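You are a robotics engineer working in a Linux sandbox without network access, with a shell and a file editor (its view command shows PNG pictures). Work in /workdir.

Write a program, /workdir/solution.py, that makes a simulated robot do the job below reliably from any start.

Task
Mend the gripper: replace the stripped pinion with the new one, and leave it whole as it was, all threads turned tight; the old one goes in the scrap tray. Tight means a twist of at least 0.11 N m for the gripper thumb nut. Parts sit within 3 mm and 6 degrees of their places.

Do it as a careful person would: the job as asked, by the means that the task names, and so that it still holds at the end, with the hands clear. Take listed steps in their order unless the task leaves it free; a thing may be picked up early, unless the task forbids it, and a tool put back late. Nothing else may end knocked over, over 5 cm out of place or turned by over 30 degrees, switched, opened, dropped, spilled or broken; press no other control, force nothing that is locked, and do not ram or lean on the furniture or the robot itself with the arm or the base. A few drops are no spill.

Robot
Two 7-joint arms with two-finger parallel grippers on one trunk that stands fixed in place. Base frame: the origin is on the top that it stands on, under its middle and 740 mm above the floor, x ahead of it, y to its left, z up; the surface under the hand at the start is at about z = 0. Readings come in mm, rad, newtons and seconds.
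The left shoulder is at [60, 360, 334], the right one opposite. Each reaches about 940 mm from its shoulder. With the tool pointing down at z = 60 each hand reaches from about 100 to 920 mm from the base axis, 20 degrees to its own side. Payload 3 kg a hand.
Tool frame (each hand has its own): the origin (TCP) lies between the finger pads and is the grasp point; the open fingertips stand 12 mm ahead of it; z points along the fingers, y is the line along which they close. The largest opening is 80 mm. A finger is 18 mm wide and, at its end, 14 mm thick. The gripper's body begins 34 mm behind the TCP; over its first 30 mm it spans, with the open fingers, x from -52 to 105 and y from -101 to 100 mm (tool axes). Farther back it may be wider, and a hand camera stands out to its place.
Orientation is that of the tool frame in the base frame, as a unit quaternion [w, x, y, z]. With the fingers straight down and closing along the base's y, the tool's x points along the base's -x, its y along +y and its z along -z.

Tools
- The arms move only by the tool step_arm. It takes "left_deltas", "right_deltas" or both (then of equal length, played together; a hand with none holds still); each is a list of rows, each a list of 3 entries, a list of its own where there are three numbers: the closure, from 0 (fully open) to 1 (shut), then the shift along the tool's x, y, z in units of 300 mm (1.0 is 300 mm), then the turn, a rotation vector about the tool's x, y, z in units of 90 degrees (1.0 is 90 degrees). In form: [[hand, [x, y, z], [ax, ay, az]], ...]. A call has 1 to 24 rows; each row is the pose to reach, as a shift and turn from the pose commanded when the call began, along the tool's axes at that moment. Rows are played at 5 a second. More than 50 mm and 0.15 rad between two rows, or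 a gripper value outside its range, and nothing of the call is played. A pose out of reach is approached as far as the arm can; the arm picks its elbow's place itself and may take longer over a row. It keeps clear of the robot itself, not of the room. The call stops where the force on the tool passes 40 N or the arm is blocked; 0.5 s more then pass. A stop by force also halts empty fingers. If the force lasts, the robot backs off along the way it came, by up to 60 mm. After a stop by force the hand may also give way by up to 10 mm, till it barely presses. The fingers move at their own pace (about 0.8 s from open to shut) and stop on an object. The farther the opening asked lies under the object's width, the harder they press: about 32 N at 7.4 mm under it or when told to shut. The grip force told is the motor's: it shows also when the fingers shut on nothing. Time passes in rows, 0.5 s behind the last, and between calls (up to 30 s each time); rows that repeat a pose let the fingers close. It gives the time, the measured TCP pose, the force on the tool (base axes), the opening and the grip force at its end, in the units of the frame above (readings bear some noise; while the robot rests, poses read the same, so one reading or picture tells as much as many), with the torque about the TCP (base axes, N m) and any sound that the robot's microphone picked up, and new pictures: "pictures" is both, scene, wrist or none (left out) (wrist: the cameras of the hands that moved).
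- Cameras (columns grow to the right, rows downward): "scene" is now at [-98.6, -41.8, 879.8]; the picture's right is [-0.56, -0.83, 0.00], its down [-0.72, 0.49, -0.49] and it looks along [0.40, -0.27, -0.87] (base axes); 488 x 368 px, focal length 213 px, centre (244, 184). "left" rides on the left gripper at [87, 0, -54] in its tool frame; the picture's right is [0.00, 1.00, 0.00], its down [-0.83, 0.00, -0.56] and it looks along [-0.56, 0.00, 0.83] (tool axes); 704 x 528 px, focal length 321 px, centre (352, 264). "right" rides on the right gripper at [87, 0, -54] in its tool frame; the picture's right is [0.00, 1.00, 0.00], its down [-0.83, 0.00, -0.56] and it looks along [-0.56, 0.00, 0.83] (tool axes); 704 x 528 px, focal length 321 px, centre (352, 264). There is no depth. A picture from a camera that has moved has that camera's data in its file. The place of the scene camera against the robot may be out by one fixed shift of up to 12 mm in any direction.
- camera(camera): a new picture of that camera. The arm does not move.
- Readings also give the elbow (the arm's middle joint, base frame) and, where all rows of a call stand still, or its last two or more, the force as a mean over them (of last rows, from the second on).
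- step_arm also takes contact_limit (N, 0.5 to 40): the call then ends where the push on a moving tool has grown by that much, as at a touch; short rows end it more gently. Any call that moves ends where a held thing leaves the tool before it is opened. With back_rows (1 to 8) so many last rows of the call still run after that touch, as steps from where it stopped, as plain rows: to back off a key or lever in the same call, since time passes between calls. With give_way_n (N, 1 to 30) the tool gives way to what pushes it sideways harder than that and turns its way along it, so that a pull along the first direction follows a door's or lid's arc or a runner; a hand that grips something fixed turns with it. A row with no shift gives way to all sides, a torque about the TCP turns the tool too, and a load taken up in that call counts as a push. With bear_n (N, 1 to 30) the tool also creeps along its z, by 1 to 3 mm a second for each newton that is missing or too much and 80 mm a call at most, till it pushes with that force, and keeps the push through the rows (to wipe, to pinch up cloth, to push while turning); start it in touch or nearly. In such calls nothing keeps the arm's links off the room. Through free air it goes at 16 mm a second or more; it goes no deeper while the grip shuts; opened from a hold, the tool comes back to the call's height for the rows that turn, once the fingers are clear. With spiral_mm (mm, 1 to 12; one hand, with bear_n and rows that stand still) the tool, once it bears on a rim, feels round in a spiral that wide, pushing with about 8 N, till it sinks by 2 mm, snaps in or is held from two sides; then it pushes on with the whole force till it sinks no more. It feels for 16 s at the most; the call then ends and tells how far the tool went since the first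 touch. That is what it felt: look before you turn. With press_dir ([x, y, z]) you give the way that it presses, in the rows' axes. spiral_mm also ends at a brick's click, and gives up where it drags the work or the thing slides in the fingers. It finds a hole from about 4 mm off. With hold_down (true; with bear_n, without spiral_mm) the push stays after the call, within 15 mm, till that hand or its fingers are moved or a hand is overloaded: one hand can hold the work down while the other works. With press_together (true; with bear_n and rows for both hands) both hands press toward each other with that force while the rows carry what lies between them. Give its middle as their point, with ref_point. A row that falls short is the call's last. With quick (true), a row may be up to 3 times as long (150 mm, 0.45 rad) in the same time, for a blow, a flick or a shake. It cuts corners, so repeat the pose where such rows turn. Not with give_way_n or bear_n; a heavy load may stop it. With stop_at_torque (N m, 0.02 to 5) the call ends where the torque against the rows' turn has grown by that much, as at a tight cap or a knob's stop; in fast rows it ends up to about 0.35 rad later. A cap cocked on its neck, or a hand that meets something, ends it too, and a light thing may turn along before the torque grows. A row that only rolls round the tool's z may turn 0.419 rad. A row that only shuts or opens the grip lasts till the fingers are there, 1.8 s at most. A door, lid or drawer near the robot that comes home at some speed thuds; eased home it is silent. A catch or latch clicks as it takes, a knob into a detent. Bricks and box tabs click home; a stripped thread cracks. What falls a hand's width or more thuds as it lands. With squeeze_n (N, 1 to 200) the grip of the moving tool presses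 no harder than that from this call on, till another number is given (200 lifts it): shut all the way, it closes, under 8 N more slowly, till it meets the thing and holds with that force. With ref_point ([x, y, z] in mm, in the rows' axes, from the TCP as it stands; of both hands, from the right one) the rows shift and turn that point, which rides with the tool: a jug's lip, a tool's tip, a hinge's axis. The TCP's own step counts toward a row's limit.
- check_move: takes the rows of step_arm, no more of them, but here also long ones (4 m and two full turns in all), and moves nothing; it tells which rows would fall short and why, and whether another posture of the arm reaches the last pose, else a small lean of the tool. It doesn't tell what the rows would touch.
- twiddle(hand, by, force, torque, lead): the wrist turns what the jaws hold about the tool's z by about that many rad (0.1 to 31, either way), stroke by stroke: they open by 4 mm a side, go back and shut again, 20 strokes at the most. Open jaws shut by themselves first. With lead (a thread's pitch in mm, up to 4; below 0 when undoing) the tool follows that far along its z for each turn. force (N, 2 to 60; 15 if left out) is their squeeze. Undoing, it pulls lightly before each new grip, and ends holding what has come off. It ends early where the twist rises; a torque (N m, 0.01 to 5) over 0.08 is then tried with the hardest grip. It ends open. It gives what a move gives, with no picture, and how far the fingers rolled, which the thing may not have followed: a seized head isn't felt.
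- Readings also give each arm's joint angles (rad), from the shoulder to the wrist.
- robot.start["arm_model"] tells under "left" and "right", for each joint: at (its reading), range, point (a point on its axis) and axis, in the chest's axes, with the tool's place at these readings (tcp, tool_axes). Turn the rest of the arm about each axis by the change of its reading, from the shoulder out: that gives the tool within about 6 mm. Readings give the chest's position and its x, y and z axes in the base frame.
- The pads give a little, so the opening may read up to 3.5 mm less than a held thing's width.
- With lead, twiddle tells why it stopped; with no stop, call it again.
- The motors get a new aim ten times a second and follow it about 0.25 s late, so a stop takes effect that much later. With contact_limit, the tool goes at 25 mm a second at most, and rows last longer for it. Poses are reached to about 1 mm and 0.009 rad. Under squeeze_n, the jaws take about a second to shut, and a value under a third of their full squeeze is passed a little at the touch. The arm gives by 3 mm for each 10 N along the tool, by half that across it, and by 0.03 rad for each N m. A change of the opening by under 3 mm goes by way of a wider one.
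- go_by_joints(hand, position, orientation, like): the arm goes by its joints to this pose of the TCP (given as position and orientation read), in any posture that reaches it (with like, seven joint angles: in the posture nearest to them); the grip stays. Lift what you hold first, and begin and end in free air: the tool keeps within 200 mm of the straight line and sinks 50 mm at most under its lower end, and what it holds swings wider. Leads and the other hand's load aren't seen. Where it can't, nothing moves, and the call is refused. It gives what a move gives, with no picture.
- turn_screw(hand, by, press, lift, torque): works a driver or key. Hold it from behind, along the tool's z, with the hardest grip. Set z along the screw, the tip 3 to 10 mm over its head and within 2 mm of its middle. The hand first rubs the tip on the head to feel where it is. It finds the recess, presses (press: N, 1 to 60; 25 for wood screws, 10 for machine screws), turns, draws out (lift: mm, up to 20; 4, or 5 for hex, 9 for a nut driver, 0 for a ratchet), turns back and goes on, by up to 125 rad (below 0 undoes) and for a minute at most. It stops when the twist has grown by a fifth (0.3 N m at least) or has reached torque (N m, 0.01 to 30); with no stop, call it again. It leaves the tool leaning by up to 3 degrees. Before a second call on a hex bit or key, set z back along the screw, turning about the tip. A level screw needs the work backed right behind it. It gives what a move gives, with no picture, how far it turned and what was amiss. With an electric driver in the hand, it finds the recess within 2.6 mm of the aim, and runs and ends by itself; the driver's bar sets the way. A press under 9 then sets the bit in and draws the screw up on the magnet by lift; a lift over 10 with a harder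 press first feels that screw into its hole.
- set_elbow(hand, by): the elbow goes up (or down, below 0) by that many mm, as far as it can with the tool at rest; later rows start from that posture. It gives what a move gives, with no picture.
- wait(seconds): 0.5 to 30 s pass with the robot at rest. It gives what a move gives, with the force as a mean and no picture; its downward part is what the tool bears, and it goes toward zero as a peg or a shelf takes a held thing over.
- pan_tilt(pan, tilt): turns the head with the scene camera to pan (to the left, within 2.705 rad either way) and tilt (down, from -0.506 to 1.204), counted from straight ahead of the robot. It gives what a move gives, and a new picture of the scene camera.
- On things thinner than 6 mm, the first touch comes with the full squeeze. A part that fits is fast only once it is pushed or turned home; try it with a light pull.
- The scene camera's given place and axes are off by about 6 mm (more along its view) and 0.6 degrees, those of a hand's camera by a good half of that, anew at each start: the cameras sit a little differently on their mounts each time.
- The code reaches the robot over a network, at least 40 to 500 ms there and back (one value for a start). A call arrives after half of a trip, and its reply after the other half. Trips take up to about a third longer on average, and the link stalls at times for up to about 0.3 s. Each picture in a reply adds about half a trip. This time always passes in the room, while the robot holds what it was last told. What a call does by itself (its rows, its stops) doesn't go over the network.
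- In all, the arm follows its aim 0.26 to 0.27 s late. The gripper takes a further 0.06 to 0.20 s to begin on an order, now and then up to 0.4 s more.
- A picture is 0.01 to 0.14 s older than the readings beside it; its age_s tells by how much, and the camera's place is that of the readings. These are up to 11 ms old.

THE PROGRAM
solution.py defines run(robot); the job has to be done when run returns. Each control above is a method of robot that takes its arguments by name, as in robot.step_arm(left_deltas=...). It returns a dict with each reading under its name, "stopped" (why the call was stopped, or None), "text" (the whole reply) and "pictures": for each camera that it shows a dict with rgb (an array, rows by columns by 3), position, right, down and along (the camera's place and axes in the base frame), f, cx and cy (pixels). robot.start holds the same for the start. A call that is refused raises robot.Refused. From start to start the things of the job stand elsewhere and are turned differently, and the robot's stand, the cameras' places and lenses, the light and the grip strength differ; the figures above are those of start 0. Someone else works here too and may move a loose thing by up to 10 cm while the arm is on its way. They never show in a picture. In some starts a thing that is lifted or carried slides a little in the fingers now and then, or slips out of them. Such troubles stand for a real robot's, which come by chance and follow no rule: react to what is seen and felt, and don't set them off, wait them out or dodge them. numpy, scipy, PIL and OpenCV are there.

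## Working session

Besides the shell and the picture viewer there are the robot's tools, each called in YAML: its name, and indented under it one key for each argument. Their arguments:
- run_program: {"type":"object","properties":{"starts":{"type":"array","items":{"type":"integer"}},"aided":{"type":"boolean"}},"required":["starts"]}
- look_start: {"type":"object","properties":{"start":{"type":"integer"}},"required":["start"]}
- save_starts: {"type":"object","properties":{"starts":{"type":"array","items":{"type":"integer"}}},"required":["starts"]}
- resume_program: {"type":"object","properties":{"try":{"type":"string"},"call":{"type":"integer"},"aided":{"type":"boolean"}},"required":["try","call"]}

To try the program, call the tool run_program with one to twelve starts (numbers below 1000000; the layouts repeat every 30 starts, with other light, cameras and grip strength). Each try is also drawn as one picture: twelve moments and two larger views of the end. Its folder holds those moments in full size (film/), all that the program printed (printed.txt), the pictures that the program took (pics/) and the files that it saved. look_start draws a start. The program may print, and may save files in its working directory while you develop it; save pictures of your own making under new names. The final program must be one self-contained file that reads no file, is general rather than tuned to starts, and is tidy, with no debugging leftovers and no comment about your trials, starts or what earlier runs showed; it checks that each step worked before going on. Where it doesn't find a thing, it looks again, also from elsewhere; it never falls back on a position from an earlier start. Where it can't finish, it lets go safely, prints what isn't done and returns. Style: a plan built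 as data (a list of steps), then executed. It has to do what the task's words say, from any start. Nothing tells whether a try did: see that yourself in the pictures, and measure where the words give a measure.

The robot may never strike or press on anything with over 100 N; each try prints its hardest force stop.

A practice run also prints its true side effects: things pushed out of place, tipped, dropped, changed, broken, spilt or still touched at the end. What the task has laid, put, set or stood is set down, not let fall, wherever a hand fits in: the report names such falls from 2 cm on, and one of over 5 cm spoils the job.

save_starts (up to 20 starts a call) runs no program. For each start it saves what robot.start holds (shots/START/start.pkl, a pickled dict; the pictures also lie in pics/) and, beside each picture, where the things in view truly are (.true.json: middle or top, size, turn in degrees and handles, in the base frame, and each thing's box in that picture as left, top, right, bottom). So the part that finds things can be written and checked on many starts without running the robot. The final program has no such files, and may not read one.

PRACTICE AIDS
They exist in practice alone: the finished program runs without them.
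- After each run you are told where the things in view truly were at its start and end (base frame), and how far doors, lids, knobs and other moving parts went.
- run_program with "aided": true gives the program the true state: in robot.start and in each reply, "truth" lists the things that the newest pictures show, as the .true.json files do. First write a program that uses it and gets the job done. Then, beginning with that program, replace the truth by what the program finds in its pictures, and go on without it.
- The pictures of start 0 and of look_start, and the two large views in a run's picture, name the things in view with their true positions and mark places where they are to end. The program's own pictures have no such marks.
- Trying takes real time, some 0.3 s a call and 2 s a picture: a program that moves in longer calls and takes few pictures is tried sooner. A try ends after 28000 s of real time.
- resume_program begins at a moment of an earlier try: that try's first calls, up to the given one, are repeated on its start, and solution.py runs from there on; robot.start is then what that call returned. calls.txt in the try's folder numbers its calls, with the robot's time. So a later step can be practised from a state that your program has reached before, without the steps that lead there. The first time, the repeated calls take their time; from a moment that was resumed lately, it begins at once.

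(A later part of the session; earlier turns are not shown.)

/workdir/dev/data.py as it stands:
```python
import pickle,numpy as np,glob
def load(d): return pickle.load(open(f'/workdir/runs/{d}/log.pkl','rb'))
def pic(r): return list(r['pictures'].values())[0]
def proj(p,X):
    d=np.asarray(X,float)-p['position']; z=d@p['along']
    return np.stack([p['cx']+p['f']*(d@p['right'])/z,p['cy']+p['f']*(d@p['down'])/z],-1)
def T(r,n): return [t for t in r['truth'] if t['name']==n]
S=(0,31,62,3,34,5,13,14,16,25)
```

```bash
cd /workdir/dev; cat src/b_vision.py; cat dbg.py; cat b.sh dr.sh o.sh sm.py
```

```text
# ---------------------------------------------------------------- Seeing

def sample(image, pixels, order=1):
    return ndimage.map_coordinates(image, [pixels[..., 1], pixels[..., 0]], order=order)


def morph(mask, operation, size):
    kernel = cv2.getStructuringElement(cv2.MORPH_ELLIPSE, (int(size) | 1,) * 2)
    return cv2.morphologyEx(mask.astype(np.uint8), operation, kernel) > 0


def patches(mask, least):
    """The connected patches of a mask that have at least so many pixels."""
    count, labels, stats, _ = cv2.connectedComponentsWithStats(mask.astype(np.uint8))
    return [labels == k for k in range(1, count) if stats[k, cv2.CC_STAT_AREA] >= least]


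class View:
    """One picture with its camera. Tints are taken against the bench's wood, which cancels the light."""
    FINE = 3

    def __init__(self, picture, mount, fingers):
        axes = Rotation.from_matrix(np.c_[picture['right'], picture['down'], picture['along']])
        self.given = frame(picture['position'], axes.as_rotvec())
        self.pose = self.given @ mount
        self.f, self.centre = picture['f'], np.array([picture['cx'], picture['cy']]) - 0.5
        self.rgb = picture['rgb'].astype(np.float32)
        self.size = self.rgb.shape[:2]
        self.clear = self.draw(fingers, fine=1) == 0
        log = np.log(cv2.GaussianBlur(self.rgb, (0, 0), 0.8) + 6)
        tints = np.stack([log[..., 0] - log[..., 1], log[..., 1] - log[..., 2], log[..., 1]])
        woody = (abs(tints[0] - 0.23) < 0.12) & (abs(tints[1] - 0.38) < 0.2)
        if not woody.any():
            raise Fault('the bench is not in the picture')
        red, warm, self.light = tints - np.median(tints[:, woody], 1)[:, None, None]
        cool = -red - warm
        tests = {'yellow': [(warm - 0.25) / 0.12, (0.25 - red) / 0.1],
                 'orange': [(red - 0.24) / 0.1, (warm + 0.02) / 0.08],
                 'red': [(red - 0.42) / 0.15, (0.02 - warm) / 0.08],
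                 'blue': [(cool - np.clip(cool, 0.3, 0.8)) / 0.2],
                 'grey': [(cool - 0.2) / 0.1, (0.8 - cool) / 0.15],
                 'dim': [(cool - 0.2) / 0.1, (0.8 - cool) / 0.15, -self.light / 0.12],
                 'black': [(cool - 0.2) / 0.1, (0.8 - cool) / 0.15, (-0.5 - self.light) / 0.2],
                 'white': [(cool - 0.15) / 0.1, (self.light + 0.45) / 0.2],
                 'wood': [(0.13 - abs(red)) / 0.05, (0.15 - abs(cool)) / 0.05 + 2 * (cool < 0)]}
        self.colours = {name: np.clip(np.min(test, 0), -1, 1) * self.clear for name, test in tests.items()}

    def project(self, points, camera=None):
        rays = carry(inv(self.pose if camera is None else camera), points)
        return self.centre + self.f * rays[..., :2] / np.maximum(rays[..., 2:], 1)

    def ray(self, pixel):
        ray = self.pose[:3, :3] @ np.r_[(pixel - self.centre) / self.f, 1]
        return ray / norm(ray)

    def on_level(self, pixel, z):
        ray = self.ray(pixel)
        return self.pose[:3, 3] + ray * (z - self.pose[2, 3]) / min(ray[2], -1e-3)

    def draw(self, solids, bores=(), fine=FINE):
        """The mask of what the solids cover, at `fine` times the picture's size."""
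        def hull(points):
            pixels = (self.project(points.reshape(-1, 3)) + 0.5) * fine - 0.5
            return cv2.convexHull(np.clip(pixels, -1e4, 1e4).astype(np.float32))

        mask = np.zeros(np.multiply(self.size, fine), np.uint8)
        for solid in solids:
            cv2.fillConvexPoly(mask, np.int32(np.round(hull(solid))), 1)
        for low, high in bores:
            area, through = cv2.intersectConvexConvex(hull(low), hull(high))
            if area > 0:
                cv2.fillConvexPoly(mask, np.int32(np.round(through)), 0)
        return mask

    def cover(self, shape, pose):
        return (self.draw([carry(pose, solid) for solid in shape.solids], fine=1) > 0) & self.clear

    def share(self, shape, pose):
        """How much of what the shape would cover here has its colour."""
        cover = self.cover(shape, pose)
        return (cover & (self.colours[shape.colour] > 0)).sum() / max(cover.sum(), 1)

    def sightings(self, shape):
        """(likeness, rough pose) of the patches on the bench that could be the shape, the best first."""
        by_wood = morph(morph(self.colours['wood'] > 0, cv2.MORPH_OPEN, 5), cv2.MORPH_DILATE, 11)
        mask = np.zeros(self.size, bool)
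        for patch in patches(self.colours[shape.colour] > 0, 25):
            if by_wood[morph(patch, cv2.MORPH_GRADIENT, 3)].mean() > 0.15:
                mask |= patch
        found = []
        for group in patches(morph(mask, cv2.MORPH_DILATE, 0.7 * shape.radius * self.f / self.pose[2, 3]), 60):
            hull = cv2.convexHull(cv2.findNonZero(np.uint8(group & mask)))
            patch = cv2.fillConvexPoly(np.zeros(self.size, np.uint8), hull, 1) > 0
            x, y, _ = self.on_level(np.array(ndimage.center_of_mass(patch))[::-1], shape.height / 2)
            poses = [flat(x, y, 0, yaw) for yaw in shape.yaws]
            likeness = [(cover & patch).sum() / (cover | patch).sum() for cover in (self.cover(shape, p) for p in poses)]
            if max(likeness) > 0.35:
                found.append((max(likeness), poses[np.argmax(likeness)]))
        return sorted(found, key=lambda sighting: -sighting[0])

    def outline(self, shape, pose, reach):
        """Seek the picture's edges within `reach` pixels of the shape's outline.

        Gives the shape's points that have an edge, their normals in the picture, where the edges
        lie along these, and how many points were tried.
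        """
        on_rims = shape.rims is not None and reach <= 3
        points, tangents = shape.rims if on_rims else shape.edges
        at = self.project(carry(pose, points))
        along = self.project(carry(pose, points + 0.1 * tangents)) - at
        normal = along[:, ::-1] * (1, -1) / (norm(along, axis=1)[:, None] + 1e-9)
        keep = sample(self.clear, at, 0)
        if not on_rims:
            mask = self.draw([carry(pose, s) for s in shape.solids], [carry(pose, b) for b in shape.bores])
            inner, outer = (sample(mask, (at + s * normal + 0.5) * self.FINE - 0.5, 0).astype(int) for s in (-0.4, 0.4))
            keep &= inner != outer
            normal *= (inner - outer)[:, None]
        points, at, normal = points[keep], at[keep], normal[keep]

        steps = np.arange(-reach - 2, reach + 2.01, 0.25)
        across = at[:, None] + steps[:, None] * normal[:, None]
        colour = sample(self.colours[shape.colour], across)
        slope = sum(ndimage.gaussian_filter1d(sample(self.rgb[..., c], across), 2.5, order=1) ** 2 for c in range(3))
        shifts, middle = steps[8:-8], slope[:, 8:-8]
        if on_rims:
            peak = (middle >= slope[:, 7:-9]) & (middle > slope[:, 9:-7]) & (middle > 1)
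            score = peak * middle ** 0.5 * np.exp(-(shifts / reach) ** 2) * (colour.max(1, keepdims=True) > 0)
        else:
            total = np.cumsum(colour, 1)
            inside, outside = (total[:, 8:-8] - total[:, :-16]) / 8, (total[:, 8:-8] - total[:, 16:]) / 8
            score = (np.minimum(inside, outside) > 0.1) * (inside + outside + 0.5 - 0.5 * abs(shifts) / reach)
        rough = shifts[score.argmax(1)]
        weight = slope ** 2 * np.exp(-((steps - rough[:, None]) / (0.8 if on_rims else 1.5)) ** 4) + 1e-30
        place = (at * normal).sum(1) + weight @ steps / weight.sum(1)
        found = score.max(1) > 0
        return points[found], normal[found], place[found], len(points)


@dataclass
class Match:
    pose: np.ndarray
    quality: float
    good: bool
    mount: np.ndarray


ON_LEVEL = (10, 10, 0, 0, 0, 0.2)
ANY_WAY = (10, 10, 10, 0.3, 0.3, 0.3)
NEAR, WIDE = (12, 6, 3, 2, 2), (40, 25, 12, 6, 4, 3, 2, 2)


def fit(views, shape, pose, freedom, reaches=NEAR, axes=None, calibrate=False):
    """Move the shape till its outline lies on the edges in the views.

    `freedom` is the likely shift and turn along `axes` (the base's, if none are given).
    With `calibrate`, the camera's seat on the hand is fitted along with it.
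    """
    axes = frame(pose[:3, 3]) if axes is None else axes
    spread = np.r_[freedom, np.array([4, 4, 4, 0.006, 0.006, 0.006]) * calibrate]
    free = np.flatnonzero(spread)

    def unpack(x):
        move = np.zeros(12)
        move[free] = x * spread[free]
        return axes @ frame(move[:3], move[3:6]) @ inv(axes) @ pose, frame(move[6:9], move[9:])

    def cameras(mount):
        return [view.given @ mount if calibrate else view.pose for view in views]

    def misfit(x):
        moved, mount = unpack(x)
        return np.concatenate([(view.project(carry(moved, points), camera) * normal).sum(1) - place
                               for view, camera, (points, normal, place, _) in zip(views, cameras(mount), edges)])

    def cost(x, scale):
        error = misfit(x)
        return np.r_[error / (1 + (error / scale) ** 2) ** 0.25 / 1.5, x]

    x = np.zeros(len(free))
    for reach in reaches:
        edges = [view.outline(shape, unpack(x)[0], reach) for view in views]
        x = least_squares(cost, x, max_nfev=12, args=(0.25 * reach,)).x
        for view, camera in zip(views, cameras(unpack(x)[1])):
            view.pose = camera
    quality = (abs(misfit(x)) < 1.2).sum() / max(sum(edge[3] for edge in edges), 20)
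    return Match(unpack(x)[0], quality, quality >= shape.fair, unpack(x)[1])


def best(matches):
    return max(matches, key=lambda match: match.quality)


def stances(shape):
    """Poses about its middle that cover the ways in which a shape may lie."""
    leans = (0.25, 0.5, 0.85, PI / 2) + (() if shape is BRIDGE else (2.2, 2.7))
    tips = [(0, 0), *product(leans, np.arange(8) * PI / 4)] + ([] if shape is BRIDGE else [(PI, 0)])
    return [flat(0, 0, 0, toward) @ frame(turn=(0, lean, 0)) @ flat(0, 0, -shape.height / 2, spin - toward)
            for lean, toward in tips for spin in shape.yaws]


def guesses(views, shape, centre, taken):
    """Poses round the centre, and off the taken points, at which the views show the shape's colour; the likeliest first."""
    step = 2.5
    cells = np.moveaxis(np.mgrid[-150:150:step, -150:150:step, -10:110:step], 0, -1) + (*centre[:2], 0)
    votes = np.mean([sample(view.colours[shape.colour], view.project(cells)) for view in views], 0)
    dense = ndimage.gaussian_filter(votes, 2)[::2, ::2, ::2]
    middles = cells[::2, ::2, ::2]
    keep = (dense > -0.2) & (norm(middles[..., :2] - centre[:2], axis=-1) < 115) & (abs(middles[..., 2] - 45) < 43)
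    for point in taken:
        keep &= norm((middles - point) * (1, 1, 0.5), axis=-1) > 17
    middles = middles[keep][np.argsort(-dense[keep])[:1500]]

    outline = shape.points[::len(shape.points) // 60] - shape.middle
    core, halo = (shape.middle + outline * (1 + by / abs(outline).max(0)) for by in (-1.5, 6))
    options = []
    for stance in stances(shape) if len(middles) else ():
        def vote(points):
            spots = np.round((middles[:, None] + carry(stance, points) - cells[0, 0, 0]) / step).astype(int)
            return votes.ravel()[np.ravel_multi_index(np.moveaxis(spots, -1, 0), votes.shape, mode='clip')].mean(1)

        sunk = np.maximum(-3 - middles[:, 2] - carry(stance, shape.points)[:, 2].min(), 0)
        score = vote(core) - 0.5 * vote(halo) - 0.1 * sunk - 0.05 * min(tilt(stance), 1)
        options += [(score[k], frame(middles[k]) @ stance) for k in np.argsort(-score)[:4]]
    given = []
    for _, pose in sorted(options, key=lambda option: -option[0]):
        if not any(alike(pose, other, 12, 0.45) for other in given):
            given.append(pose)
            yield pose


def recognise(views, shape, centre, taken):
    """The best match for a part that lies any way up near the centre; None if there is no good one."""
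    def settle(guess):
        match = fit(views, shape, guess, ANY_WAY, axes=frame(carry(guess, shape.middle)))
        lowest = carry(match.pose, shape.points)[:, 2].min()
        match.quality -= 0.1 * max(-1.5 - lowest, 0) + 0.04 * min(tilt(match.pose), 1) + 0.03 * (lowest > 3)
        return match

    matches = sorted(map(settle, islice(guesses(views, shape, centre, taken), 20)), key=lambda match: -match.quality)
    over = frame(2 * shape.points.mean(0), (PI, 0, 0))
    matches += [settle(match.pose @ over) for match in matches[:6] if shape is not BRIDGE]
    matches = [match for match in matches if match.quality >= shape.fair
               and all(norm(carry(match.pose, shape.middle) - point) > 12 for point in taken)]
    return best(matches) if matches else None


class Bench:
    """A map from the overview: where the bench is bare, and the tops of what stands on it and of the wall behind it."""
    CELL = 5
    LEAFLET_SLOPE, LEAFLET_TOP, CLUTTER_TOP = 1.9, 280, 75

    def __init__(self, views, housing):
        self.cells = np.moveaxis(np.mgrid[100:750:self.CELL, -750:750:self.CELL, :1], 0, -1)[:, :, 0].astype(float)
        seen, wood, taken, white, dull = np.zeros((5, *self.cells.shape[:2]), bool)
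        for view in views:
            pixels = view.project(self.cells)
            edges = ndimage.gaussian_gradient_magnitude(cv2.medianBlur(view.light, 5), 1.5)
            plain = (view.colours['wood'] > 0) & (edges < 0.045)
            seen |= sample(view.clear, pixels, 0)
            wood |= sample(morph(plain, cv2.MORPH_OPEN, 5), pixels, 0)
            taken |= sample(morph(view.clear & ~plain, cv2.MORPH_DILATE, 3), pixels, 0)
            beside = view.draw([carry(housing, prism(circle(75), 0, 110))], fine=1) == 0
            white |= sample(view.colours['white'] * beside, pixels) > 0
            dull |= sample(view.colours['grey'], pixels) > 0
        self.room = ndimage.distance_transform_edt(np.pad(seen & ~taken, 1))[1:-1, 1:-1] * self.CELL

        ahead = self.cells[..., 0] > 220
        clutter = morph(dull, cv2.MORPH_OPEN, 5) & ahead & (norm(self.cells - housing[:3, 3], axis=2) > 230)
        sheets = morph(ndimage.binary_fill_holes(morph(white & ahead, cv2.MORPH_CLOSE, 3)), cv2.MORPH_OPEN, 9)
        behind = np.cumsum(sum(patches(sheets, 600), np.zeros_like(seen)), 0) > 0
        behind = ndimage.grey_closing(behind, size=(1, 31))
        ramp = np.minimum(np.cumsum(behind, 0) * self.CELL * self.LEAFLET_SLOPE, self.LEAFLET_TOP)
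        heights = np.maximum(ndimage.maximum_filter1d(ramp, 7, axis=1), clutter * ~behind * self.CLUTTER_TOP)
        far_edge = self.cells[wood.sum(1) > 20][-1, ::2, :2]
        wall = [ring(far_edge - (10, 0), z) for z in (100, 250, 400, 550)]
        self.tops = np.vstack([np.dstack([self.cells[..., :2], heights])[heights > 0], *wall])

    @staticmethod
    def holds(pose):
        return 60 < pose[0, 3] < 750 and abs(pose[1, 3]) < 720



# ======== development tracing
import pickle, traceback, functools
np.set_printoptions(precision=1, suppress=True, linewidth=220)
_out = None; _depth = 0; _now = dict(t=0, truth=[], q=0, n=0, calls=0); _looks = []; _job = None
def P(*a):
    global _out
    _out = _out or open('out.txt', 'w')
    print('%6.1f c%-4d' % (_now['t'], _now['calls']), ' ' * _depth, *a, file=_out, flush=True)
_NAMES = {'gripper housing': 'gripper housing', 'scrap tray': 'scrap tray', 'first thumb nut': 'gripper thumb nut', 'second thumb nut': 'gripper thumb nut',
          'bearing bridge': 'bearing bridge', 'stripped pinion': 'stripped pinion', 'new pinion': 'pinion'}
def _ps(p): return '(%.1f %.1f %.1f y%.1f t%.0f)' % (*p[:3, 3], np.degrees(heading(p)), np.degrees(tilt(p)))
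def _err(thing, pose=None):
    pose = thing.pose if pose is None else pose
    c = carry(pose, (0, 0, 33 if thing.shape is HOUSING else thing.shape.height / 2))
    ts = [t for t in _now['truth'] if t['name'] == _NAMES[thing.name]]
    if not ts: return 'notruth'
    t = min(ts, key=lambda t: norm(c - t['centre']))
    dy = np.degrees(wrap(heading(pose) - np.radians(t['yaw'] + (90 if thing.shape is BRIDGE else 0)), thing.shape.period)) if thing.shape.period else 0
    return 'err%s y%.0f T%d' % (c - t['centre'], dy, t['tilt'])
def _s(a):
    if isinstance(a, Thing): return a.name
    if isinstance(a, Hand): return a.side
    if isinstance(a, np.ndarray): return _ps(a) if a.shape == (4, 4) else str(a)
    if isinstance(a, (float, np.floating)): return '%.2f' % a
    if isinstance(a, (int, str, bool, np.bool_, type(None))): return str(a)
    if isinstance(a, tuple): return ','.join(map(_s, a))
    return '.'
def _trace(cls, name, before=True, after=None):
    f = getattr(cls, name)
    @functools.wraps(f)
    def g(self, *a, **k):
        global _depth
        head = name + ' ' + ' '.join(map(_s, a))
        if before: P(head)
        _depth += 1
        try: r = f(self, *a, **k)
        finally: _depth -= 1
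        if after: P(('' if before else head) + ' ->', _s(r), after(self, *a))
        return r
    setattr(cls, name, g)
_fit = fit
def fit(*a, **k):
    m = _fit(*a, **k); _now['q'] = m.quality; return m
_best = best
def best(ms):
    m = _best(ms); _now['q'] = m.quality; return m
_look = Hand.look
def _look2(self):
    v = _look(self); _now['truth'] = self.reply.get('truth', []); _now['n'] += 1
    p = self.reply['pictures'][self.side]
    _looks.append(dict(n=_now['n'], t=_now['t'], side=self.side, pose=self.pose, width=self.width, mount=self.mount, truth=_now['truth'], load=self.load and self.load.name, hold=self.hold,
                       housing=_job.housing.pose, parts={q.name: q.pose for q in _job.parts}, pic={**p, 'rgb': cv2.imencode('.jpg', p['rgb'], [cv2.IMWRITE_JPEG_QUALITY, 98, cv2.IMWRITE_JPEG_SAMPLING_FACTOR, cv2.IMWRITE_JPEG_SAMPLING_FACTOR_444])[1]}))
    with open('looks.pkl', 'ab') as f: pickle.dump(_looks[-1], f)
    return v
Hand.look = _look2
_q = lambda: 'q%.2f #%d' % (_now['q'], _now['n'])
def _jaws(s):
    return 'jaws' + str([round(float((inv(s.housing.pose) @ np.r_[t['centre'], 1])[0]), 1) for t in _now['truth'] if 'jaw' in t['name']])
for _n in ('remove', 'scrap', 'install', 'run_down', 'tighten', 'inspect', 'retreat', 'recover', 'find', 'fetch', 'mesh', 'topple', 'put_down', 'put_in', 'take_out', 'pick_up', 'unscrew', 'note_state', 'restore', 'shift_jaw', 'make_room'):
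    if hasattr(Job, _n): _trace(Job, _n)
_trace(Job, 'survey', after=lambda s: ' '.join(t.name[-6:] + _ps(t.pose) for t in (s.housing, s.tray, s.new)) + ' worker ' + s.worker.side)
_trace(Job, 'calibrate', after=lambda s: '%s %s %s %s %s' % (s.hand.side, _q(), s.hand.mount[:3, 3], np.degrees(rotvec(s.hand.mount)), _err(s.housing)))
_trace(Job, 'track', False, lambda s, t, v: '%s %s %s %s' % (_q(), _ps(t.pose), _err(t), _jaws(s) if t is s.housing else ''))
def _rel(s, thing):
    ts = [t for t in _now['truth'] if t['name'] == _NAMES[thing.name]]
    if not ts: return ''
    t = min(ts, key=lambda t: norm(thing.pose[:2, 3] - t['centre'][:2]))
    return 'rel%s' % carry(inv(s.housing.pose), t['centre']).round()
_trace(Job, 'examine', False, lambda s, t, p, *_: '%s %s %s %s %s' % (_q(), _ps(t.pose), _err(t), _rel(s, t), 'FITTED' * bool(t.fitted)))
_trace(Job, 'check_hold', False, lambda s, v: '%s hold%s %s' % (_q(), s.hand.hold[:3, 3], _err(s.hand.load, s.hand.pose @ s.hand.hold)))
_trace(Job, 'check_seat', False, lambda s, p, v: '%s %s' % (_q(), _err(p, s.housing.pose @ p.seat)))
_trace(Job, 'lift', False, lambda s, p, pose: 'w%.1f hold%s inhand%.0f lean%.0f' % (s.hand.width, s.hand.hold[:3, 3], 180 - np.degrees(tilt(s.hand.hold)), 180 - np.degrees(tilt(s.hand.aim))))
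_trace(Job, 'let_go', False, lambda s: '')
_trace(Job, 'jaw_places', False, lambda s: '')
_trace(Job, 'in_tray', False, lambda s, p: '')
_trace(View, 'share', False, lambda s, *a: '')
_trace(Strokes, 'is_free', False, lambda s: 'depth %.0f' % s.depth)
_trace(Strokes, 'give_in', False, lambda s, t: 'span %.1f..%.1f depth %.0f' % (s.low, s.high, s.depth))
_lf = Hand.lift_force
def _lf2(self):
    f = _lf(self); P('Fz', f, 'z', self.pose[2, 3]); return f
Hand.lift_force = _lf2
_sinit = Strokes.__init__
def _sinit2(self, hand, nut, top, low, high):
    _sinit(self, hand, nut, top, low, high); P('span %.1f..%.1f' % (low, high), 'top %.1f' % top, 'z', hand.pose[2, 3])
Strokes.__init__ = _sinit2
class _Robot:
    def __init__(self, robot): self.robot = robot; self.start = robot.start; self.Refused = robot.Refused
    def check_move(self, **k):
        _now['calls'] += 1
        r = self.robot.check_move(**k)
        if 'every row is in reach' not in r['text']: P('   x', r['text'][26:150].replace('\n', ' '))
        return r
    def set_elbow(self, **k):
        _now['calls'] += 1; j = _job.hand.joints[:3]; r = self.robot.set_elbow(**k); P('   elbow', j, r[k['hand'] + '_joint angles'][:3], r['stopped'] or ''); return r
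    def go_by_joints(self, **k):
        _now['calls'] += 1; j = _job.hand.joints; r = self.robot.go_by_joints(**k); P('   joints', j, r[k['hand'] + '_joint angles'], r['stopped'] or ''); return r
    def step_arm(self, **k):
        _now['calls'] += 1
        r = self.robot.step_arm(**k); _now['t'] = r['time_s']; side = 'left' if 'left_deltas' in k else 'right'
        o = {a: b for a, b in k.items() if 'deltas' not in a and a != 'pictures'}
        snd = [l for l in r['text'].split('\n') if 'sound' in l.lower() or 'heard' in l.lower()]
        if r['stopped'] or snd or 'bear_n' in o or o.get('stop_at_torque', 0) > .15 or 'out of reach' in r['text']:
            w, x, y, z = r[side + '_orientation']
            P('   !', o, (r['stopped'] or '')[11:62], r[side + '_position'], 'yaw %.2f' % heading(frame(turn=Rotation.from_quat([x, y, z, w]).as_rotvec())), 'F', r[side + '_wrist_force'], 'w', r[side + '_grip_width'], *snd)
        return r
def _state(job):
    keep = lambda o, ks: {k: getattr(o, k) for k in ks}
    return dict(hands=[{**keep(h, ('mount', 'calibrated', 'hold', 'held', 'aim', 'opening')), 'load': h.load and h.load.name} for h in job.hands],
                hand=job.hand and job.hand.side, worker=job.worker and job.worker.side, housing=job.housing.pose, tray=job.tray.pose,
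                parts=[keep(p, ('pose', 'seat', 'fitted', 'known', 'handle')) for p in job.parts],
                job=keep(job, ('home', 'jaw_homes', 'bad_spots', 'places')))
def _restore(job, run, call):
    with open(f'/workdir/runs/{run}/states.pkl', 'rb') as f:
        bench = pickle.load(f)
        while True:
            c, title, st = pickle.load(f)
            if c == call: break
    job.bench = Bench.__new__(Bench); job.bench.__dict__.update(bench)
    for h, d in zip(job.hands, st['hands']):
        h.__dict__.update(d); h.load = next((p for p in job.parts if p.name == d['load']), None)
    job.hand, job.worker = (next((h for h in job.hands if h.side == st[k]), None) for k in ('hand', 'worker'))
    job.housing.pose, job.tray.pose = st['housing'], st['tray']; job.handiest = job.worker
    for p, d in zip(job.parts, st['parts']): p.__dict__.update(d)
    job.__dict__.update(st['job']); _now['calls'] = call
    return title
def attempt(title, action, *arguments):
    if _job.bench is not None and title != 'free the hand':
        with open('states.pkl', 'ab') as f:
            if f.tell() == 0: pickle.dump(_job.bench.__dict__, f)
            pickle.dump((_now['calls'], title, _state(_job)), f)
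        P('STEP', title, _job.hand and _job.hand.joints[:3])
    try:
        action(*arguments)
    except (Fault, _job.hands[0].robot.Refused) as fault:
        print(f'Could not {title}: {str(fault)[:100]}'); P('FAULT', title, fault, _job.hand and _job.hand.joints); return False
    except Exception:
        P(traceback.format_exc()); raise
    return True
_jinit = Job.__init__
def _jinit2(self, robot):
    global _job
    _jinit(self, robot); _job = self
Job.__init__ = _jinit2
_RESUME = None
_make_plan = make_plan
def make_plan(job):
    plan = _make_plan(job)
    if _RESUME:
        titles = [t for t, *_ in plan]; first = titles.index(_restore(job, *_RESUME[:2]))
        plan = plan[first:first + _RESUME[2]]
    return plan
_run = run
def run(robot):
    _run(_Robot(robot)); P('END', 'drift', _ps(inv(_job.home) @ _job.housing.pose) if _job.home is not None else '')
#!/bin/bash
# b.sh: clean build; b.sh dbg.py [more]: with tracing
cd /workdir/dev; cat src/*.py "$@" > ../solution.py; cd ..; python3 -c "import solution" && wc -l solution.py
#!/bin/bash
# dr.sh NNN [start]: the recovery lines of a batch
for d in /workdir/runs/$1_start${2:-*}; do echo "== ${d##*/}"; awk '/FUMBLE/{on=1} on' $d/out.txt | grep -E "FUMBLE|examine|lift |FAULT|END|Traceback|Error|left the tool|passed its" | sed -E 's/  +/ /g; s/^ ?[0-9.]+ //; s/(first|second) thumb //g; s/bearing //g; s/examine ([a-z ]+) \[[^]]*\]/ex/; s/lift [a-z ]+ \([^)]*\) -> None/lift/' | cut -c1-${W:-130}; done
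#!/bin/bash
# o.sh START [from] [to]: trace of the newest run of a start, without reach checks
grep -v "   x " $(ls -d /workdir/runs/*_start$1 | tail -1)/out.txt | sed 's/   */ /g' | cut -c1-${W:-170} | sed -n "${2:-1},${3:-200}p"
import sys,re,glob
for d in sorted(glob.glob('/workdir/runs/%s_start*'%sys.argv[1]),key=lambda d:int(d.split('start')[1])):
    L=open(d+'/out.txt').read().split('\n'); out=[]; last=None; step=''
    for l in L:
        if 'survey' not in l and 'worker' in l: out.append(l.split('worker ')[1][0].upper())
        if 'STEP' in l: step=''.join(w[0] for w in l.split('STEP ')[1].split('[')[0].replace('the ','').split())
        m=re.search(r'track gripper housing . -> True q\S+ #\d+ \((\S+) (\S+) \S+ y(\S+)',l)
        if m:
            y=float(m[3])
            if last is not None and abs(y-last)>2.5: out.append('%+.0f'%((y-last+90)%180-90))
            last=y
        if 'span' in l: a,b=map(float,re.search(r'span (\S+)\.\.(\S+)',l).groups()); out.append('[%s %.1f]'%(step,b-a) if b-a<3.1 else '[%s]'%step)
        if 'jaw_places' in l: out.append('J'+re.sub(r'\s+',' ',l.split('->')[1].strip()))
        if 'shift_jaw' in l: out.append('shift')
        if 'bear_n' in l: out.append('rub:'+step+'@%s'%re.search(r'\[\S+ \S+ (\S+)\]',l)[1])
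        if 'give_in' in l: out.append('halt')
        if '   elbow' in l: out.append('e')
        if '   joints' in l: out.append('JOINTS')
        if 'left the tool' in l or 'slipped' in l: out.append('DROP')
        if 'FAULT' in l: out.append('F!')
        if 'END' in l: out.append(l.split()[0]+'s '+l.split('drift')[1])
    print(d.split('_')[1],' '.join(out))
```

```bash
cd /workdir/dev; python3 sm.py 038 | cut -c1-420; cat /workdir/layouts.py | head -40; cat r.py; cat tools.py | head -60
```

```text
start1204 L J[-0. -0.1] [toftn 1.4] -6 [tostn] DROP DROP F! JOINTS +12 J[-0.1 -0.4] JOINTS J[-0.2 -0.2] e J[-0.2 -0.4] F! JOINTS F! DROP DROP F! JOINTS rub:pobb@61.8 F! JOINTS F! JOINTS rub:softn@82.2 F! JOINTS F! JOINTS JOINTS F! JOINTS JOINTS F! JOINTS JOINTS F! JOINTS 1132.1s  (-13.1 0.3 0.0 y6.7 t0)
start1210 R J[ 0.3 -0.1] [toftn] e +11 [tostn] +14 J[ 0.7 -0.9] shift -21 J[ 0.2 -0.9] J[-0.1 -0.9] rub:pinp@62.1 J[-2.3 -2.2] e e [softn] [sostn 2.4] -3 [tftn] [tstn 2.4] J[-1.4 -3.3] shift J[-1.4 0.1] shift J[0.6 0.1] JOINTS 1274.1s  (-5.4 -11.4 0.0 y-0.5 t0)
start1211 L J[-0.3 0.1] [toftn] +3 [tostn] +9 J[-0.3 -0.1] shift +3 -11 J[-1. -0.6] DROP DROP F! JOINTS F! JOINTS F! JOINTS e JOINTS J[ 0.1 -0. ] J[ 0. -0.1] DROP DROP F! JOINTS [softn] [sostn] -4 [tftn] +5 [tstn] J[3.4 4.6] shift J[3.4 2.3] shift F! JOINTS J[3.4 2.2] shift F! JOINTS J[3.4 2.3] shift F! JOINTS J[3.4 2.2] shift F! JOINTS J[3.4 2.2] shift F! JOINTS J[3.4 2.2] shift F! JOINTS J[3.4 2.2] shift F! JOINTS 
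start1212 L J[ 0.2 -0.1] [toftn] [tostn 1.4] +4 J[-0.3 -0.2] DROP DROP F! JOINTS JOINTS JOINTS J[-0.2 -0.1] shift J[11.6 9.5] F! JOINTS JOINTS JOINTS JOINTS J[11.7 9.5] shift e J[7.3 9.6] shift J[ 2. -0.4] F! JOINTS JOINTS JOINTS J[ 2.1 -0.5] shift e J[12.5 11.3] F! JOINTS JOINTS JOINTS JOINTS J[12.7 11.3] shift J[ 7.2 11. ] shift J[ 2.2 -0.4] F! JOINTS JOINTS F! F! F! F! F! F! F! F! 1785.6s  (-18.1 -0.8 0.0 y4.7 t0)
start1213 R J[-0.5 0.4] [toftn] [toftn 2.1] halt +3 [tostn] e J[-0.5 -1. ] J[-0.2 -0.9] shift J[-0.2 0.6] rub:pinp@62.6 J[2.4 2.6] [softn] -6 rub:sostn@79.8 [sostn] -3 [tftn] [tstn] J[3. 1.6] shift +9 J[1.1 1.5] shift J[-0.6 1.5] JOINTS 1156.4s  (2.5 -11.3 0.0 y-0.3 t0)
start1214 L J[-0.2 0. ] [toftn] [tostn 0.6] J[ 0.2 -0.9] J[-11.3 -0.8] shift J[11.6 -0.8] shift J[-11.8 -0.9] shift J[11.4 -0.9] shift J[-12.5 -0.7] F! JOINTS JOINTS J[-0.9 -1.2] rub:pinp@62.0 J[-1.6 -1.9] rub:pobb@62.1 [softn] e e [sostn 0.6] e -5 e [tftn] e -3 e [tstn 0.6] JOINTS -3 J[-1. -2.2] shift +6 J[-0.9 -1.4] shift J[-1. -0.4] JOINTS 1836.5s  (-3.9 1.3 0.0 y-1.0 t0)
start1215 L J[-0.3 -0. ] [toftn] [tostn] +8 J[ 0.1 -0.7] JOINTS JOINTS J[-0. -0.6] rub:pinp@62.3 J[-1.2 -0.8] [softn] -8 [sostn] -9 [tftn] [tstn] J[-1.8 -0.5] shift e +11 J[-1.2 -0.3] JOINTS 1081.5s  (-4.3 -3.4 0.0 y-0.4 t0)
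start1216 R J[ 0.1 -0. ] [toftn] e +6 [tostn] +7 J[-0.1 0.2] shift -10 J[-0.2 0.4] F! JOINTS J[-0.1 -0.3] rub:pinp@62.0 J[-0.8 -0.9] rub:pobb@62.5 rub:softn@76.9 [softn] rub:sostn@75.8 [sostn] [tftn] [tstn] J[-1.3 -1.4] shift J[-0.4 -1.4] shift J[-0.7 -0.3] JOINTS 1194.9s  (-5.1 -2.6 0.0 y3.5 t0)
start1217 L J[ 0.1 -0.1] [toftn 2.4] DROP DROP F! JOINTS -3 [tostn] +6 J[-0.5 -1.7] e e J[-0.6 -1.3] J[-0.6 -1.4] [softn 1.8] rub:sostn@76.7 [sostn] [tftn 2.4] [tstn] J[-1.3 -2.6] shift J[-1.3 -0.2] shift J[ 0. -0.1] JOINTS 1138.7s  (-1.3 -3.6 0.0 y3.7 t0)
start1218 L J[ 0.1 -0.4] [toftn] [tostn] J[-1.2 -0.6] DROP DROP F! JOINTS JOINTS JOINTS J[-1.2 -0.6] shift J[ 0. -0.6] rub:pinp@62.6 J[-1.2 -1.1] [softn] e -4 [sostn] [tftn] [tstn] J[-1.3 -1.1] shift J[ 0.4 -0.9] JOINTS 1469.8s  (-5.7 -5.3 0.0 y-3.0 t0)
start1226 L J[-0.1 -0.3] [toftn 1.8] [tostn] +10 J[-0.1 -1. ] JOINTS JOINTS J[-0. -1.] rub:pinp@61.9 J[-1.4 -1.1] e rub:pobb@62.2 [softn 1.4] rub:sostn@76.2 [sostn] +4 [tftn 1.4] [tstn] J[-0.8 -1.6] shift F! JOINTS J[-0.8 -2.1] shift F! JOINTS J[-0.7 -2.1] shift F! JOINTS J[-0.8 -2.1] shift F! JOINTS J[-0.8 -2.3] shift F! JOINTS J[-0.7 -2.2] shift F! JOINTS J[-0.7 -2.2] shift F! JOINTS 1352.9s  (-14.2 1.2 0.0 y13.2 t
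start1227 L J[ 0.1 -0.1] [toftn] [tostn] +6 J[-0.7 -0.2] J[-0.6 -0.1] rub:pinp@63.7 J[-1. -1.3] [softn] rub:sostn@76.8 [sostn] -4 [tftn] [tstn] J[-3. -1.] shift J[-0.2 -1.2] JOINTS 1074.2s  (-0.8 -0.8 0.0 y4.6 t0)
import json,pickle
for s in range(30):
    t=json.load(open(f'shots/{s}/pics/000_scene.true.json'))['things']
    d=pickle.load(open(f'shots/{s}/start.pkl','rb'))
    o=[]
    for x in t:
        if x['name'] in('gripper housing','pinion','scrap tray','pinion board','gripper leaflet'):
            o.append("%s(%d,%d,%d|%d)"%(x['name'].split()[-1][:4],*x['centre'],x['yaw']))
    print(s,' '.join(o),'L',[int(v) for v in d['left_position']],'R',[int(v) for v in d['right_position']], len(t))
_CASES = {789.9: ('033_start12', 568, 1), 578.9: ('033_start5', 421, 1), 821.7: ('033_start10', 623, 1), 588.4: ('033_start9', 384, 1), 332.2: ('033_start0', 240, 1)}
_run1 = run
def run(robot):
    global _RESUME
    _RESUME = _CASES[min(_CASES, key=lambda t: abs(t - robot.start['time_s']))]
    _run1(robot)
import pickle,glob,json,time,numpy as np
np.set_printoptions(precision=2,suppress=True,linewidth=200)
for f in sorted(glob.glob('/workdir/dev/src/*.py')): exec(compile(open(f).read(),f,'exec'))
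from data import load,pic,T,S
CAM=frame((87,0,-54)); CAM[:3,:3]=np.c_[[0,1,0],[-.8273,0,-.5618],[-.5618,0,.8273]]
def view_of(p,width=80,mount=np.eye(4)):
    c=np.eye(4); c[:3,:3]=np.c_[p['right'],p['down'],p['along']]; c[:3,3]=p['position']; tool=c@inv(CAM); w=width/2-2
    f=[carry(tool,s*np.array([1,k,1])) for k in (1,-1) for s in (prism(oblong(12.5,11,y=w+9.5),-9,15.5),prism(oblong(14,17,y=w+22),-40,-6,oblong(13,11,y=w+11)))]
    return View(p,mount,f)
def sheet(ims,cols,size=400,out='/tmp/m1.png',h=None):
    h=h or size
    W=np.zeros((h*((len(ims)+cols-1)//cols),size*cols,3),np.uint8)
    for k,im in enumerate(ims):
        s=min(size/im.shape[1],h/im.shape[0]); im=cv2.resize(im,None,fx=s,fy=s,interpolation=cv2.INTER_AREA if s<1 else cv2.INTER_CUBIC)[:h,:size]
        W[k//cols*h:k//cols*h+im.shape[0],k%cols*size:k%cols*size+im.shape[1]]=im
    cv2.imwrite(out,W[...,::-1])
def dots(v,shape,pose,pad=25,k=4,reach=3):
    p,n,d,_=v.outline(shape,pose,reach); at=v.project(carry(pose,p)); e=at+n*(d-(at*n).sum(1))[:,None]
    al=v.project(carry(pose,shape.points)); lo=np.maximum(al.min(0)-pad,0).astype(int); hi=(al.max(0)+pad).astype(int)
    im=cv2.resize(np.uint8(255*(v.rgb[lo[1]:hi[1],lo[0]:hi[0]]/255.)**.6),None,fx=k,fy=k,interpolation=cv2.INTER_CUBIC)
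    for a,b in zip(at,e):
        cv2.circle(im,tuple(np.int32((a-lo+.5)*k)),2,(0,255,255),-1); cv2.circle(im,tuple(np.int32((b-lo+.5)*k)),2,(255,0,255),-1)
    return im
def looks(run):
    L=[]
    with open(f'/workdir/runs/{run}/looks.pkl','rb') as f:
        while True:
            try: L.append(pickle.load(f))
            except EOFError: return L
def lview(l):
    p={**l['pic'],'rgb':cv2.imdecode(l['pic']['rgb'],1)}; y=l['width']/2
    class R: pass
    h=Hand.__new__(Hand); h.side=l['side']; h.pose=l['pose']; h.width=l['width']; h.mount=l['mount']; h.reply={'pictures':{l['side']:p}}; h.follow=lambda *a,**k:None; h.aim=None
    return Hand.look(h)
def jawx(l):
    tr=l['truth']; h=[t for t in tr if t['name']=='gripper housing']; j=[t for t in tr if 'jaw' in t['name']]
    pin=[t for t in tr if 'pinion' in t['name'] and 'board' not in t['name'] and 44<t['centre'][2]<52]
    if len(j)<2: return None
    d=np.array(j[0]['centre'][:2])-j[1]['centre'][:2]; a=np.radians(j[0]['yaw'])
    return round(float(d@[np.cos(a),np.sin(a)])/2,1), j[0]['yaw'], [int(wrap(p['yaw']-j[0]['yaw'],30)) for p in pin]
```

```bash
cd /workdir/dev; for s in 1204 1226 1212; do echo == $s; cat /workdir/runs/038_start$s/printed.txt | cut -c1-150 | head -30; done
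```

```text
== 1204
Could not take off the second thumb nut: the second thumb nut slipped out of the fingers
Could not put on the bearing bridge: the hand cannot reach into the housing
Could not put on the bearing bridge: the hand cannot reach into the housing
Could not free the hand: the bearing bridge slipped out of the fingers
Could not screw on the first thumb nut: a pose was out of reach
Could not screw on the first thumb nut: a pose was out of reach
Could not screw on the first thumb nut: a pose was out of reach
Could not screw on the first thumb nut: there is no room to turn the first thumb nut
Could not screw on the first thumb nut: the hand cannot reach into the housing
Could not screw on the first thumb nut: there is no room to turn the first thumb nut
Could not screw on the first thumb nut: the hand cannot reach into the housing
Not done: screw on the first thumb nut; screw on the second thumb nut; tighten the first thumb nut; tighten the second thumb nut; leave the jaws as th
== 1226
Could not leave the jaws as they were: a pose was out of reach
Could not leave the jaws as they were: a pose was out of reach
Could not leave the jaws as they were: a pose was out of reach
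Could not leave the jaws as they were: a pose was out of reach
Could not leave the jaws as they were: a pose was out of reach
Could not leave the jaws as they were: a pose was out of reach
Could not leave the jaws as they were: a pose was out of reach
Not done: leave the jaws as they were; check the mended gripper; take the hands away
== 1212
Could not take off the bearing bridge: the bearing bridge slipped out of the fingers
Could not take off the bearing bridge: the bearing bridge cannot be picked up
Could not take off the bearing bridge: the bearing bridge cannot be picked up
Could not take off the bearing bridge: the bearing bridge cannot be picked up
Could not take off the bearing bridge: the bearing bridge cannot be picked up
Could not take off the bearing bridge: the arm finds no way up
Could not free the hand: the arm finds no way up
Could not free the hand: the arm finds no way up
Could not free the hand: the arm finds no way up
Could not take off the bearing bridge: the arm finds no way up
Could not free the hand: the arm finds no way up
Could not free the hand: the arm finds no way up
Could not free the hand: the arm finds no way up
Not done: take off the bearing bridge; put the stripped pinion in the scrap tray; put in the new pinion; put on the bearing bridge; screw on the first
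```

```bash
cd /workdir; python3 layouts.py | cut -c1-110; cd dev; grep -E "   x |out of reach|shift_jaw" ../runs/038_start1226/out.txt | tail -22 | cut -c1-200
```

```text
0 hous(319,-293,33|-58) pini(313,-39,12|91) leaf(579,-127,133|-93) tray(344,-510,12|-80) boar(384,56,7|-117) L
1 hous(302,-53,33|-117) pini(140,-175,12|50) leaf(493,-269,133|-90) tray(262,-230,12|-164) boar(290,132,7|-110
2 hous(309,-117,33|-106) pini(324,54,12|74) leaf(553,-140,133|-92) boar(344,151,7|-100) L [558, 44, 275] R [36
3 hous(317,46,33|-77) pini(313,392,12|135) leaf(591,64,133|-83) tray(389,-225,12|-95) boar(370,282,7|-94) L [5
4 hous(209,-229,33|-95) pini(258,-16,12|122) leaf(527,-102,133|-88) tray(286,-404,12|-62) boar(321,88,7|-82) L
5 hous(281,36,33|-87) pini(451,9,12|89) leaf(599,38,133|-92) boar(407,287,7|-103) L [511, 266, 348] R [603, -2
6 hous(248,20,33|-105) pini(374,96,12|-120) leaf(605,-72,133|-82) boar(363,233,7|-75) tray(331,-148,12|80) L [
7 hous(337,62,33|-112) pini(147,83,12|-45) leaf(555,12,133|-89) boar(301,231,7|-115) L [562, 280, 333] R [644,
8 hous(333,-118,33|-81) pini(278,67,20|168) leaf(540,-232,133|-91) tray(255,-387,12|-68) boar(313,97,7|-100) L
9 hous(285,74,33|-132) pini(471,136,12|-60) leaf(616,54,133|-87) boar(400,300,7|-97) tray(326,-187,12|-99) L [
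10 hous(329,56,33|-73) pini(197,106,12|-105) leaf(547,37,133|-86) boar(296,337,7|-79) L [529, 284, 316] R [622
11 hous(322,-161,33|-144) tray(323,-404,12|-61) leaf(550,-230,133|-90) boar(306,85,7|-74) L [540, -34, 359] R 
12 hous(305,-65,33|-104) pini(105,-154,12|-27) leaf(503,-140,133|-92) tray(265,-397,12|-103) boar(302,141,7|-1
13 hous(123,126,33|-146) pini(414,248,12|130) leaf(591,205,133|-95) tray(362,102,12|-78) boar(362,426,7|-59) L
14 hous(405,-162,33|-96) pini(405,135,20|-91) leaf(576,-206,133|-90) tray(387,-382,12|-114) boar(371,130,7|-96
15 hous(309,-292,33|-127) pini(417,-92,12|-154) leaf(573,-166,133|-93) tray(400,-499,12|-110) boar(353,36,7|-8
16 hous(350,34,33|-74) pini(404,271,17|130) boar(348,290,7|-90) leaf(612,-17,133|-88) tray(292,-209,12|-83) L 
17 hous(211,-191,33|-95) leaf(521,-269,133|-86) tray(294,-393,12|-112) L [565, -11, 351] R [418, -520, 361] 7
18 hous(319,-122,33|-80) pini(301,60,12|66) leaf(607,-173,133|-88) tray(384,-459,12|-52) boar(404,69,7|-117) L
19 hous(228,35,33|-92) pini(380,92,12|136) leaf(556,144,133|-95) tray(251,-155,12|-102) boar(293,325,7|-118) L
20 hous(291,-113,33|-102) pini(287,6,12|34) leaf(580,-28,133|-94) tray(323,-388,12|-103) boar(363,126,7|-121) 
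21 hous(301,62,33|-88) pini(321,357,20|167) leaf(600,80,133|-90) tray(331,-122,12|-91) boar(369,382,7|-101) L 
22 hous(368,-104,33|-66) pini(334,92,17|146) leaf(600,-69,133|-95) tray(346,-342,12|-65) boar(341,148,7|-80) L
23 hous(308,-100,33|-56) pini(231,115,12|73) leaf(545,-212,133|-84) tray(286,-276,12|-1) boar(311,134,7|-97) L
24 hous(285,3,33|-56) pini(414,9,12|-74) leaf(597,56,133|-96) tray(403,-235,12|-89) boar(365,311,7|-82) L [569
25 hous(141,-125,33|-98) pini(311,81,12|-117) leaf(598,-182,133|-90) tray(341,-283,12|-82) boar(356,235,7|-123
26 hous(170,-170,33|-60) pini(342,-193,12|100) tray(375,-451,12|-71) leaf(604,-185,133|-99) boar(353,35,7|-96)
27 hous(360,-152,33|-124) pini(330,140,20|-109) leaf(595,-76,133|-88) tray(344,-410,12|-76) boar(345,110,7|-87
28 hous(316,-118,33|-89) pini(323,143,17|-67) leaf(579,-216,133|-75) tray(320,-403,12|-82) boar(370,107,7|-113
29 hous(177,-110,33|-87) pini(168,152,12|56) leaf(501,-96,133|-93) tray(310,-110,12|65) boar(276,178,7|-112) L
1109.2 c926       x : row 10 (row 10: the arm would meet the robot's body; short by 54.0 mm and 0.0 rad; no clear posture reaches the last pose 
1109.2 c927       x : row 12 (row 12: the arm would meet the robot's body; short by 54.0 mm and 0.0 rad; no clear posture reaches the last pose 
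1157.9 c994    shift_jaw . 1.35 -0.24
1172.0 c1008  FAULT leave the jaws as they were a pose was out of reach [0.934, 0.532, 0.387, 2.056, -0.34, 0.618, 0.71]
1186.5 c1018   shift_jaw . 1.79 -0.23
1186.5 c1019       x : row 11 (row 11: the arm would meet the robot's body; short by 16.0 mm and 0.0 rad; no clear posture reaches the last pose 
1203.6 c1037  FAULT leave the jaws as they were a pose was out of reach [0.661, 0.621, 0.667, 2.04, -0.607, 0.682, 0.906]
1218.0 c1047   shift_jaw . 1.83 -0.23
1218.0 c1048       x : row 11 (row 11: the arm would meet the robot's body; short by 23.0 mm and 0.0 rad; no clear posture reaches the last pose 
1232.7 c1063  FAULT leave the jaws as they were a pose was out of reach [0.665, 0.621, 0.663, 2.039, -0.606, 0.682, 0.906]
1247.5 c1073   shift_jaw . 1.81 -0.23
1247.5 c1074       x : row 11 (row 11: the arm would meet the robot's body; short by 25.0 mm and 0.0 rad; no clear posture reaches the last pose 
1262.3 c1089  FAULT leave the jaws as they were a pose was out of reach [0.661, 0.62, 0.668, 2.04, -0.611, 0.684, 0.908]
1276.8 c1099   shift_jaw . 2.00 -0.23
1276.8 c1100       x : row 11 (row 11: the arm would meet the robot's body; short by 23.0 mm and 0.0 rad; no clear posture reaches the last pose 
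1292.4 c1116  FAULT leave the jaws as they were a pose was out of reach [0.665, 0.623, 0.665, 2.037, -0.6, 0.688, 0.897]
1307.0 c1126   shift_jaw . 1.90 -0.23
1307.0 c1127       x : row 11 (row 11: the arm would meet the robot's body; short by 25.0 mm and 0.0 rad; no clear posture reaches the last pose 
1317.8 c1138  FAULT leave the jaws as they were a pose was out of reach [0.677, 0.607, 0.651, 2.046, -0.581, 0.675, 0.888]
1334.4 c1148   shift_jaw . 1.96 -0.23
1334.4 c1149       x : row 11 (row 11: the arm would meet the robot's body; short by 23.0 mm and 0.0 rad; no clear posture reaches the last pose 
1345.6 c1160  FAULT leave the jaws as they were a pose was out of reach [0.672, 0.604, 0.66, 2.042, -0.571, 0.689, 0.88]
```

```bash
cd /workdir/dev; cat drop.py; ls /workdir/runs | tail -15; nproc; ls /workdir/runs/038_start1226; ls /workdir/runs/038_start1226/film | head -20
```

```text
# ======== practice of recovery: the fingers are opened over the housing
_WHICH = None
def _regain(job, part):
    job.locate(part); job.use(job.worker)
    if part.fitted: (job.unscrew if part in job.nuts else job.take_out)(part)
    else: (job.seize if part is job.old else job.fetch)(part)
def _fumble(job, part, rng):
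    hand = job.hand
    if not hand.load: return
    if not job.held_square(): return
    def upright(turn):
        seat = job.housing.pose @ part.seat @ turn
        tool = pointing((0, 0, 0), heading(seat @ inv(hand.hold)))
        return frame(seat[:3, 3] - carry(tool, hand.hold[:3, 3])) @ tool
    goal, view = job.approach_housing(lambda: job.between_jaws(part, map(upright, part.turns())), like=part.as_before(job.housing.pose @ part.seat))
    kind = rng.choice(['over', 'low', 'lane', 'lane', 'lane'])
    if kind == 'over': pose = frame((*rng.normal(0, 1.5, 2), 0)) @ job.hover(goal)
    elif kind == 'low': pose = frame((*rng.normal(0, 1.0, 2), part.lead_in * rng.uniform(0.5, 1.3))) @ goal
    else:
        out = job.outlets(hand.aim)[-2:]
        gate = min(out, key=lambda o: apart(o[0], hand.aim) if part in job.nuts else apart(o[0], job.housing.pose) * (-1 if part is job.bridge else rng.normal()))[0]
        pose = frame((gate - hand.aim)[:3, 3] * rng.uniform(0.1, 0.75)) @ hand.aim
        if hand.clearance(pose, hand.held, job.obstacles()) < 6 or not hand.reaches(hand.line(hand.aim, pose)): pose = hand.aim
    if kind == 'low': pose = raised(pose, max(part.lead_in + 2 - (pose[2, 3] - goal[2, 3]), 0))
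    hand.go(pose)
    P('FUMBLE', part.name, kind, carry(inv(job.housing.pose), (hand.pose @ hand.hold)[:3, 3]))
    hand.load = None; hand.follow([hand.aim] * 2, part.width + 10)
    part.pose, part.known = flat(*hand.pose[:2, 3], 0), False
    job.recover()
_plan0 = _make_plan
def _make_plan(job):
    plan = _plan0(job); rng = np.random.default_rng(int(abs(job.hands[0].pose[:3, 3].sum() + job.hands[1].pose[0, 3]) * 10) + _SEED)
    which = _WHICH or rng.choice(['nut', 'bridge', 'pinion'])
    def loop(part, n): return [s for k in range(n) for s in ((f'regain {part.name} {k}', _regain, job, part), (f'fumble {part.name} {k}', _fumble, job, part, rng))]
    if which == 'nut': return plan[:2] + loop(job.nuts[0], 4) + [plan[9]]
    if which == 'bridge': return plan[:5] + loop(job.bridge, 4) + [plan[8]]
    return plan[:6] + loop(job.old, 2) + plan[6:7] + loop(job.new, 2) + plan[7:8]
_SEED = 0
037_start1207
037_start1208
037_start1209
038_start1204
038_start1210
038_start1211
038_start1212
038_start1213
038_start1214
038_start1215
038_start1216
038_start1217
038_start1218
038_start1226
038_start1227
2
calls.txt
film
film.png
looks.pkl
out.txt
pics
printed.txt
solution.py
states.pkl
00_0s.png
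01_48s.png
02_85s.png
03_139s.png
04_219s.png
05_335s.png
06_461s.png
07_639s.png
08_788s.png
09_970s.png
10_1135s.png
11_1354s.png
```

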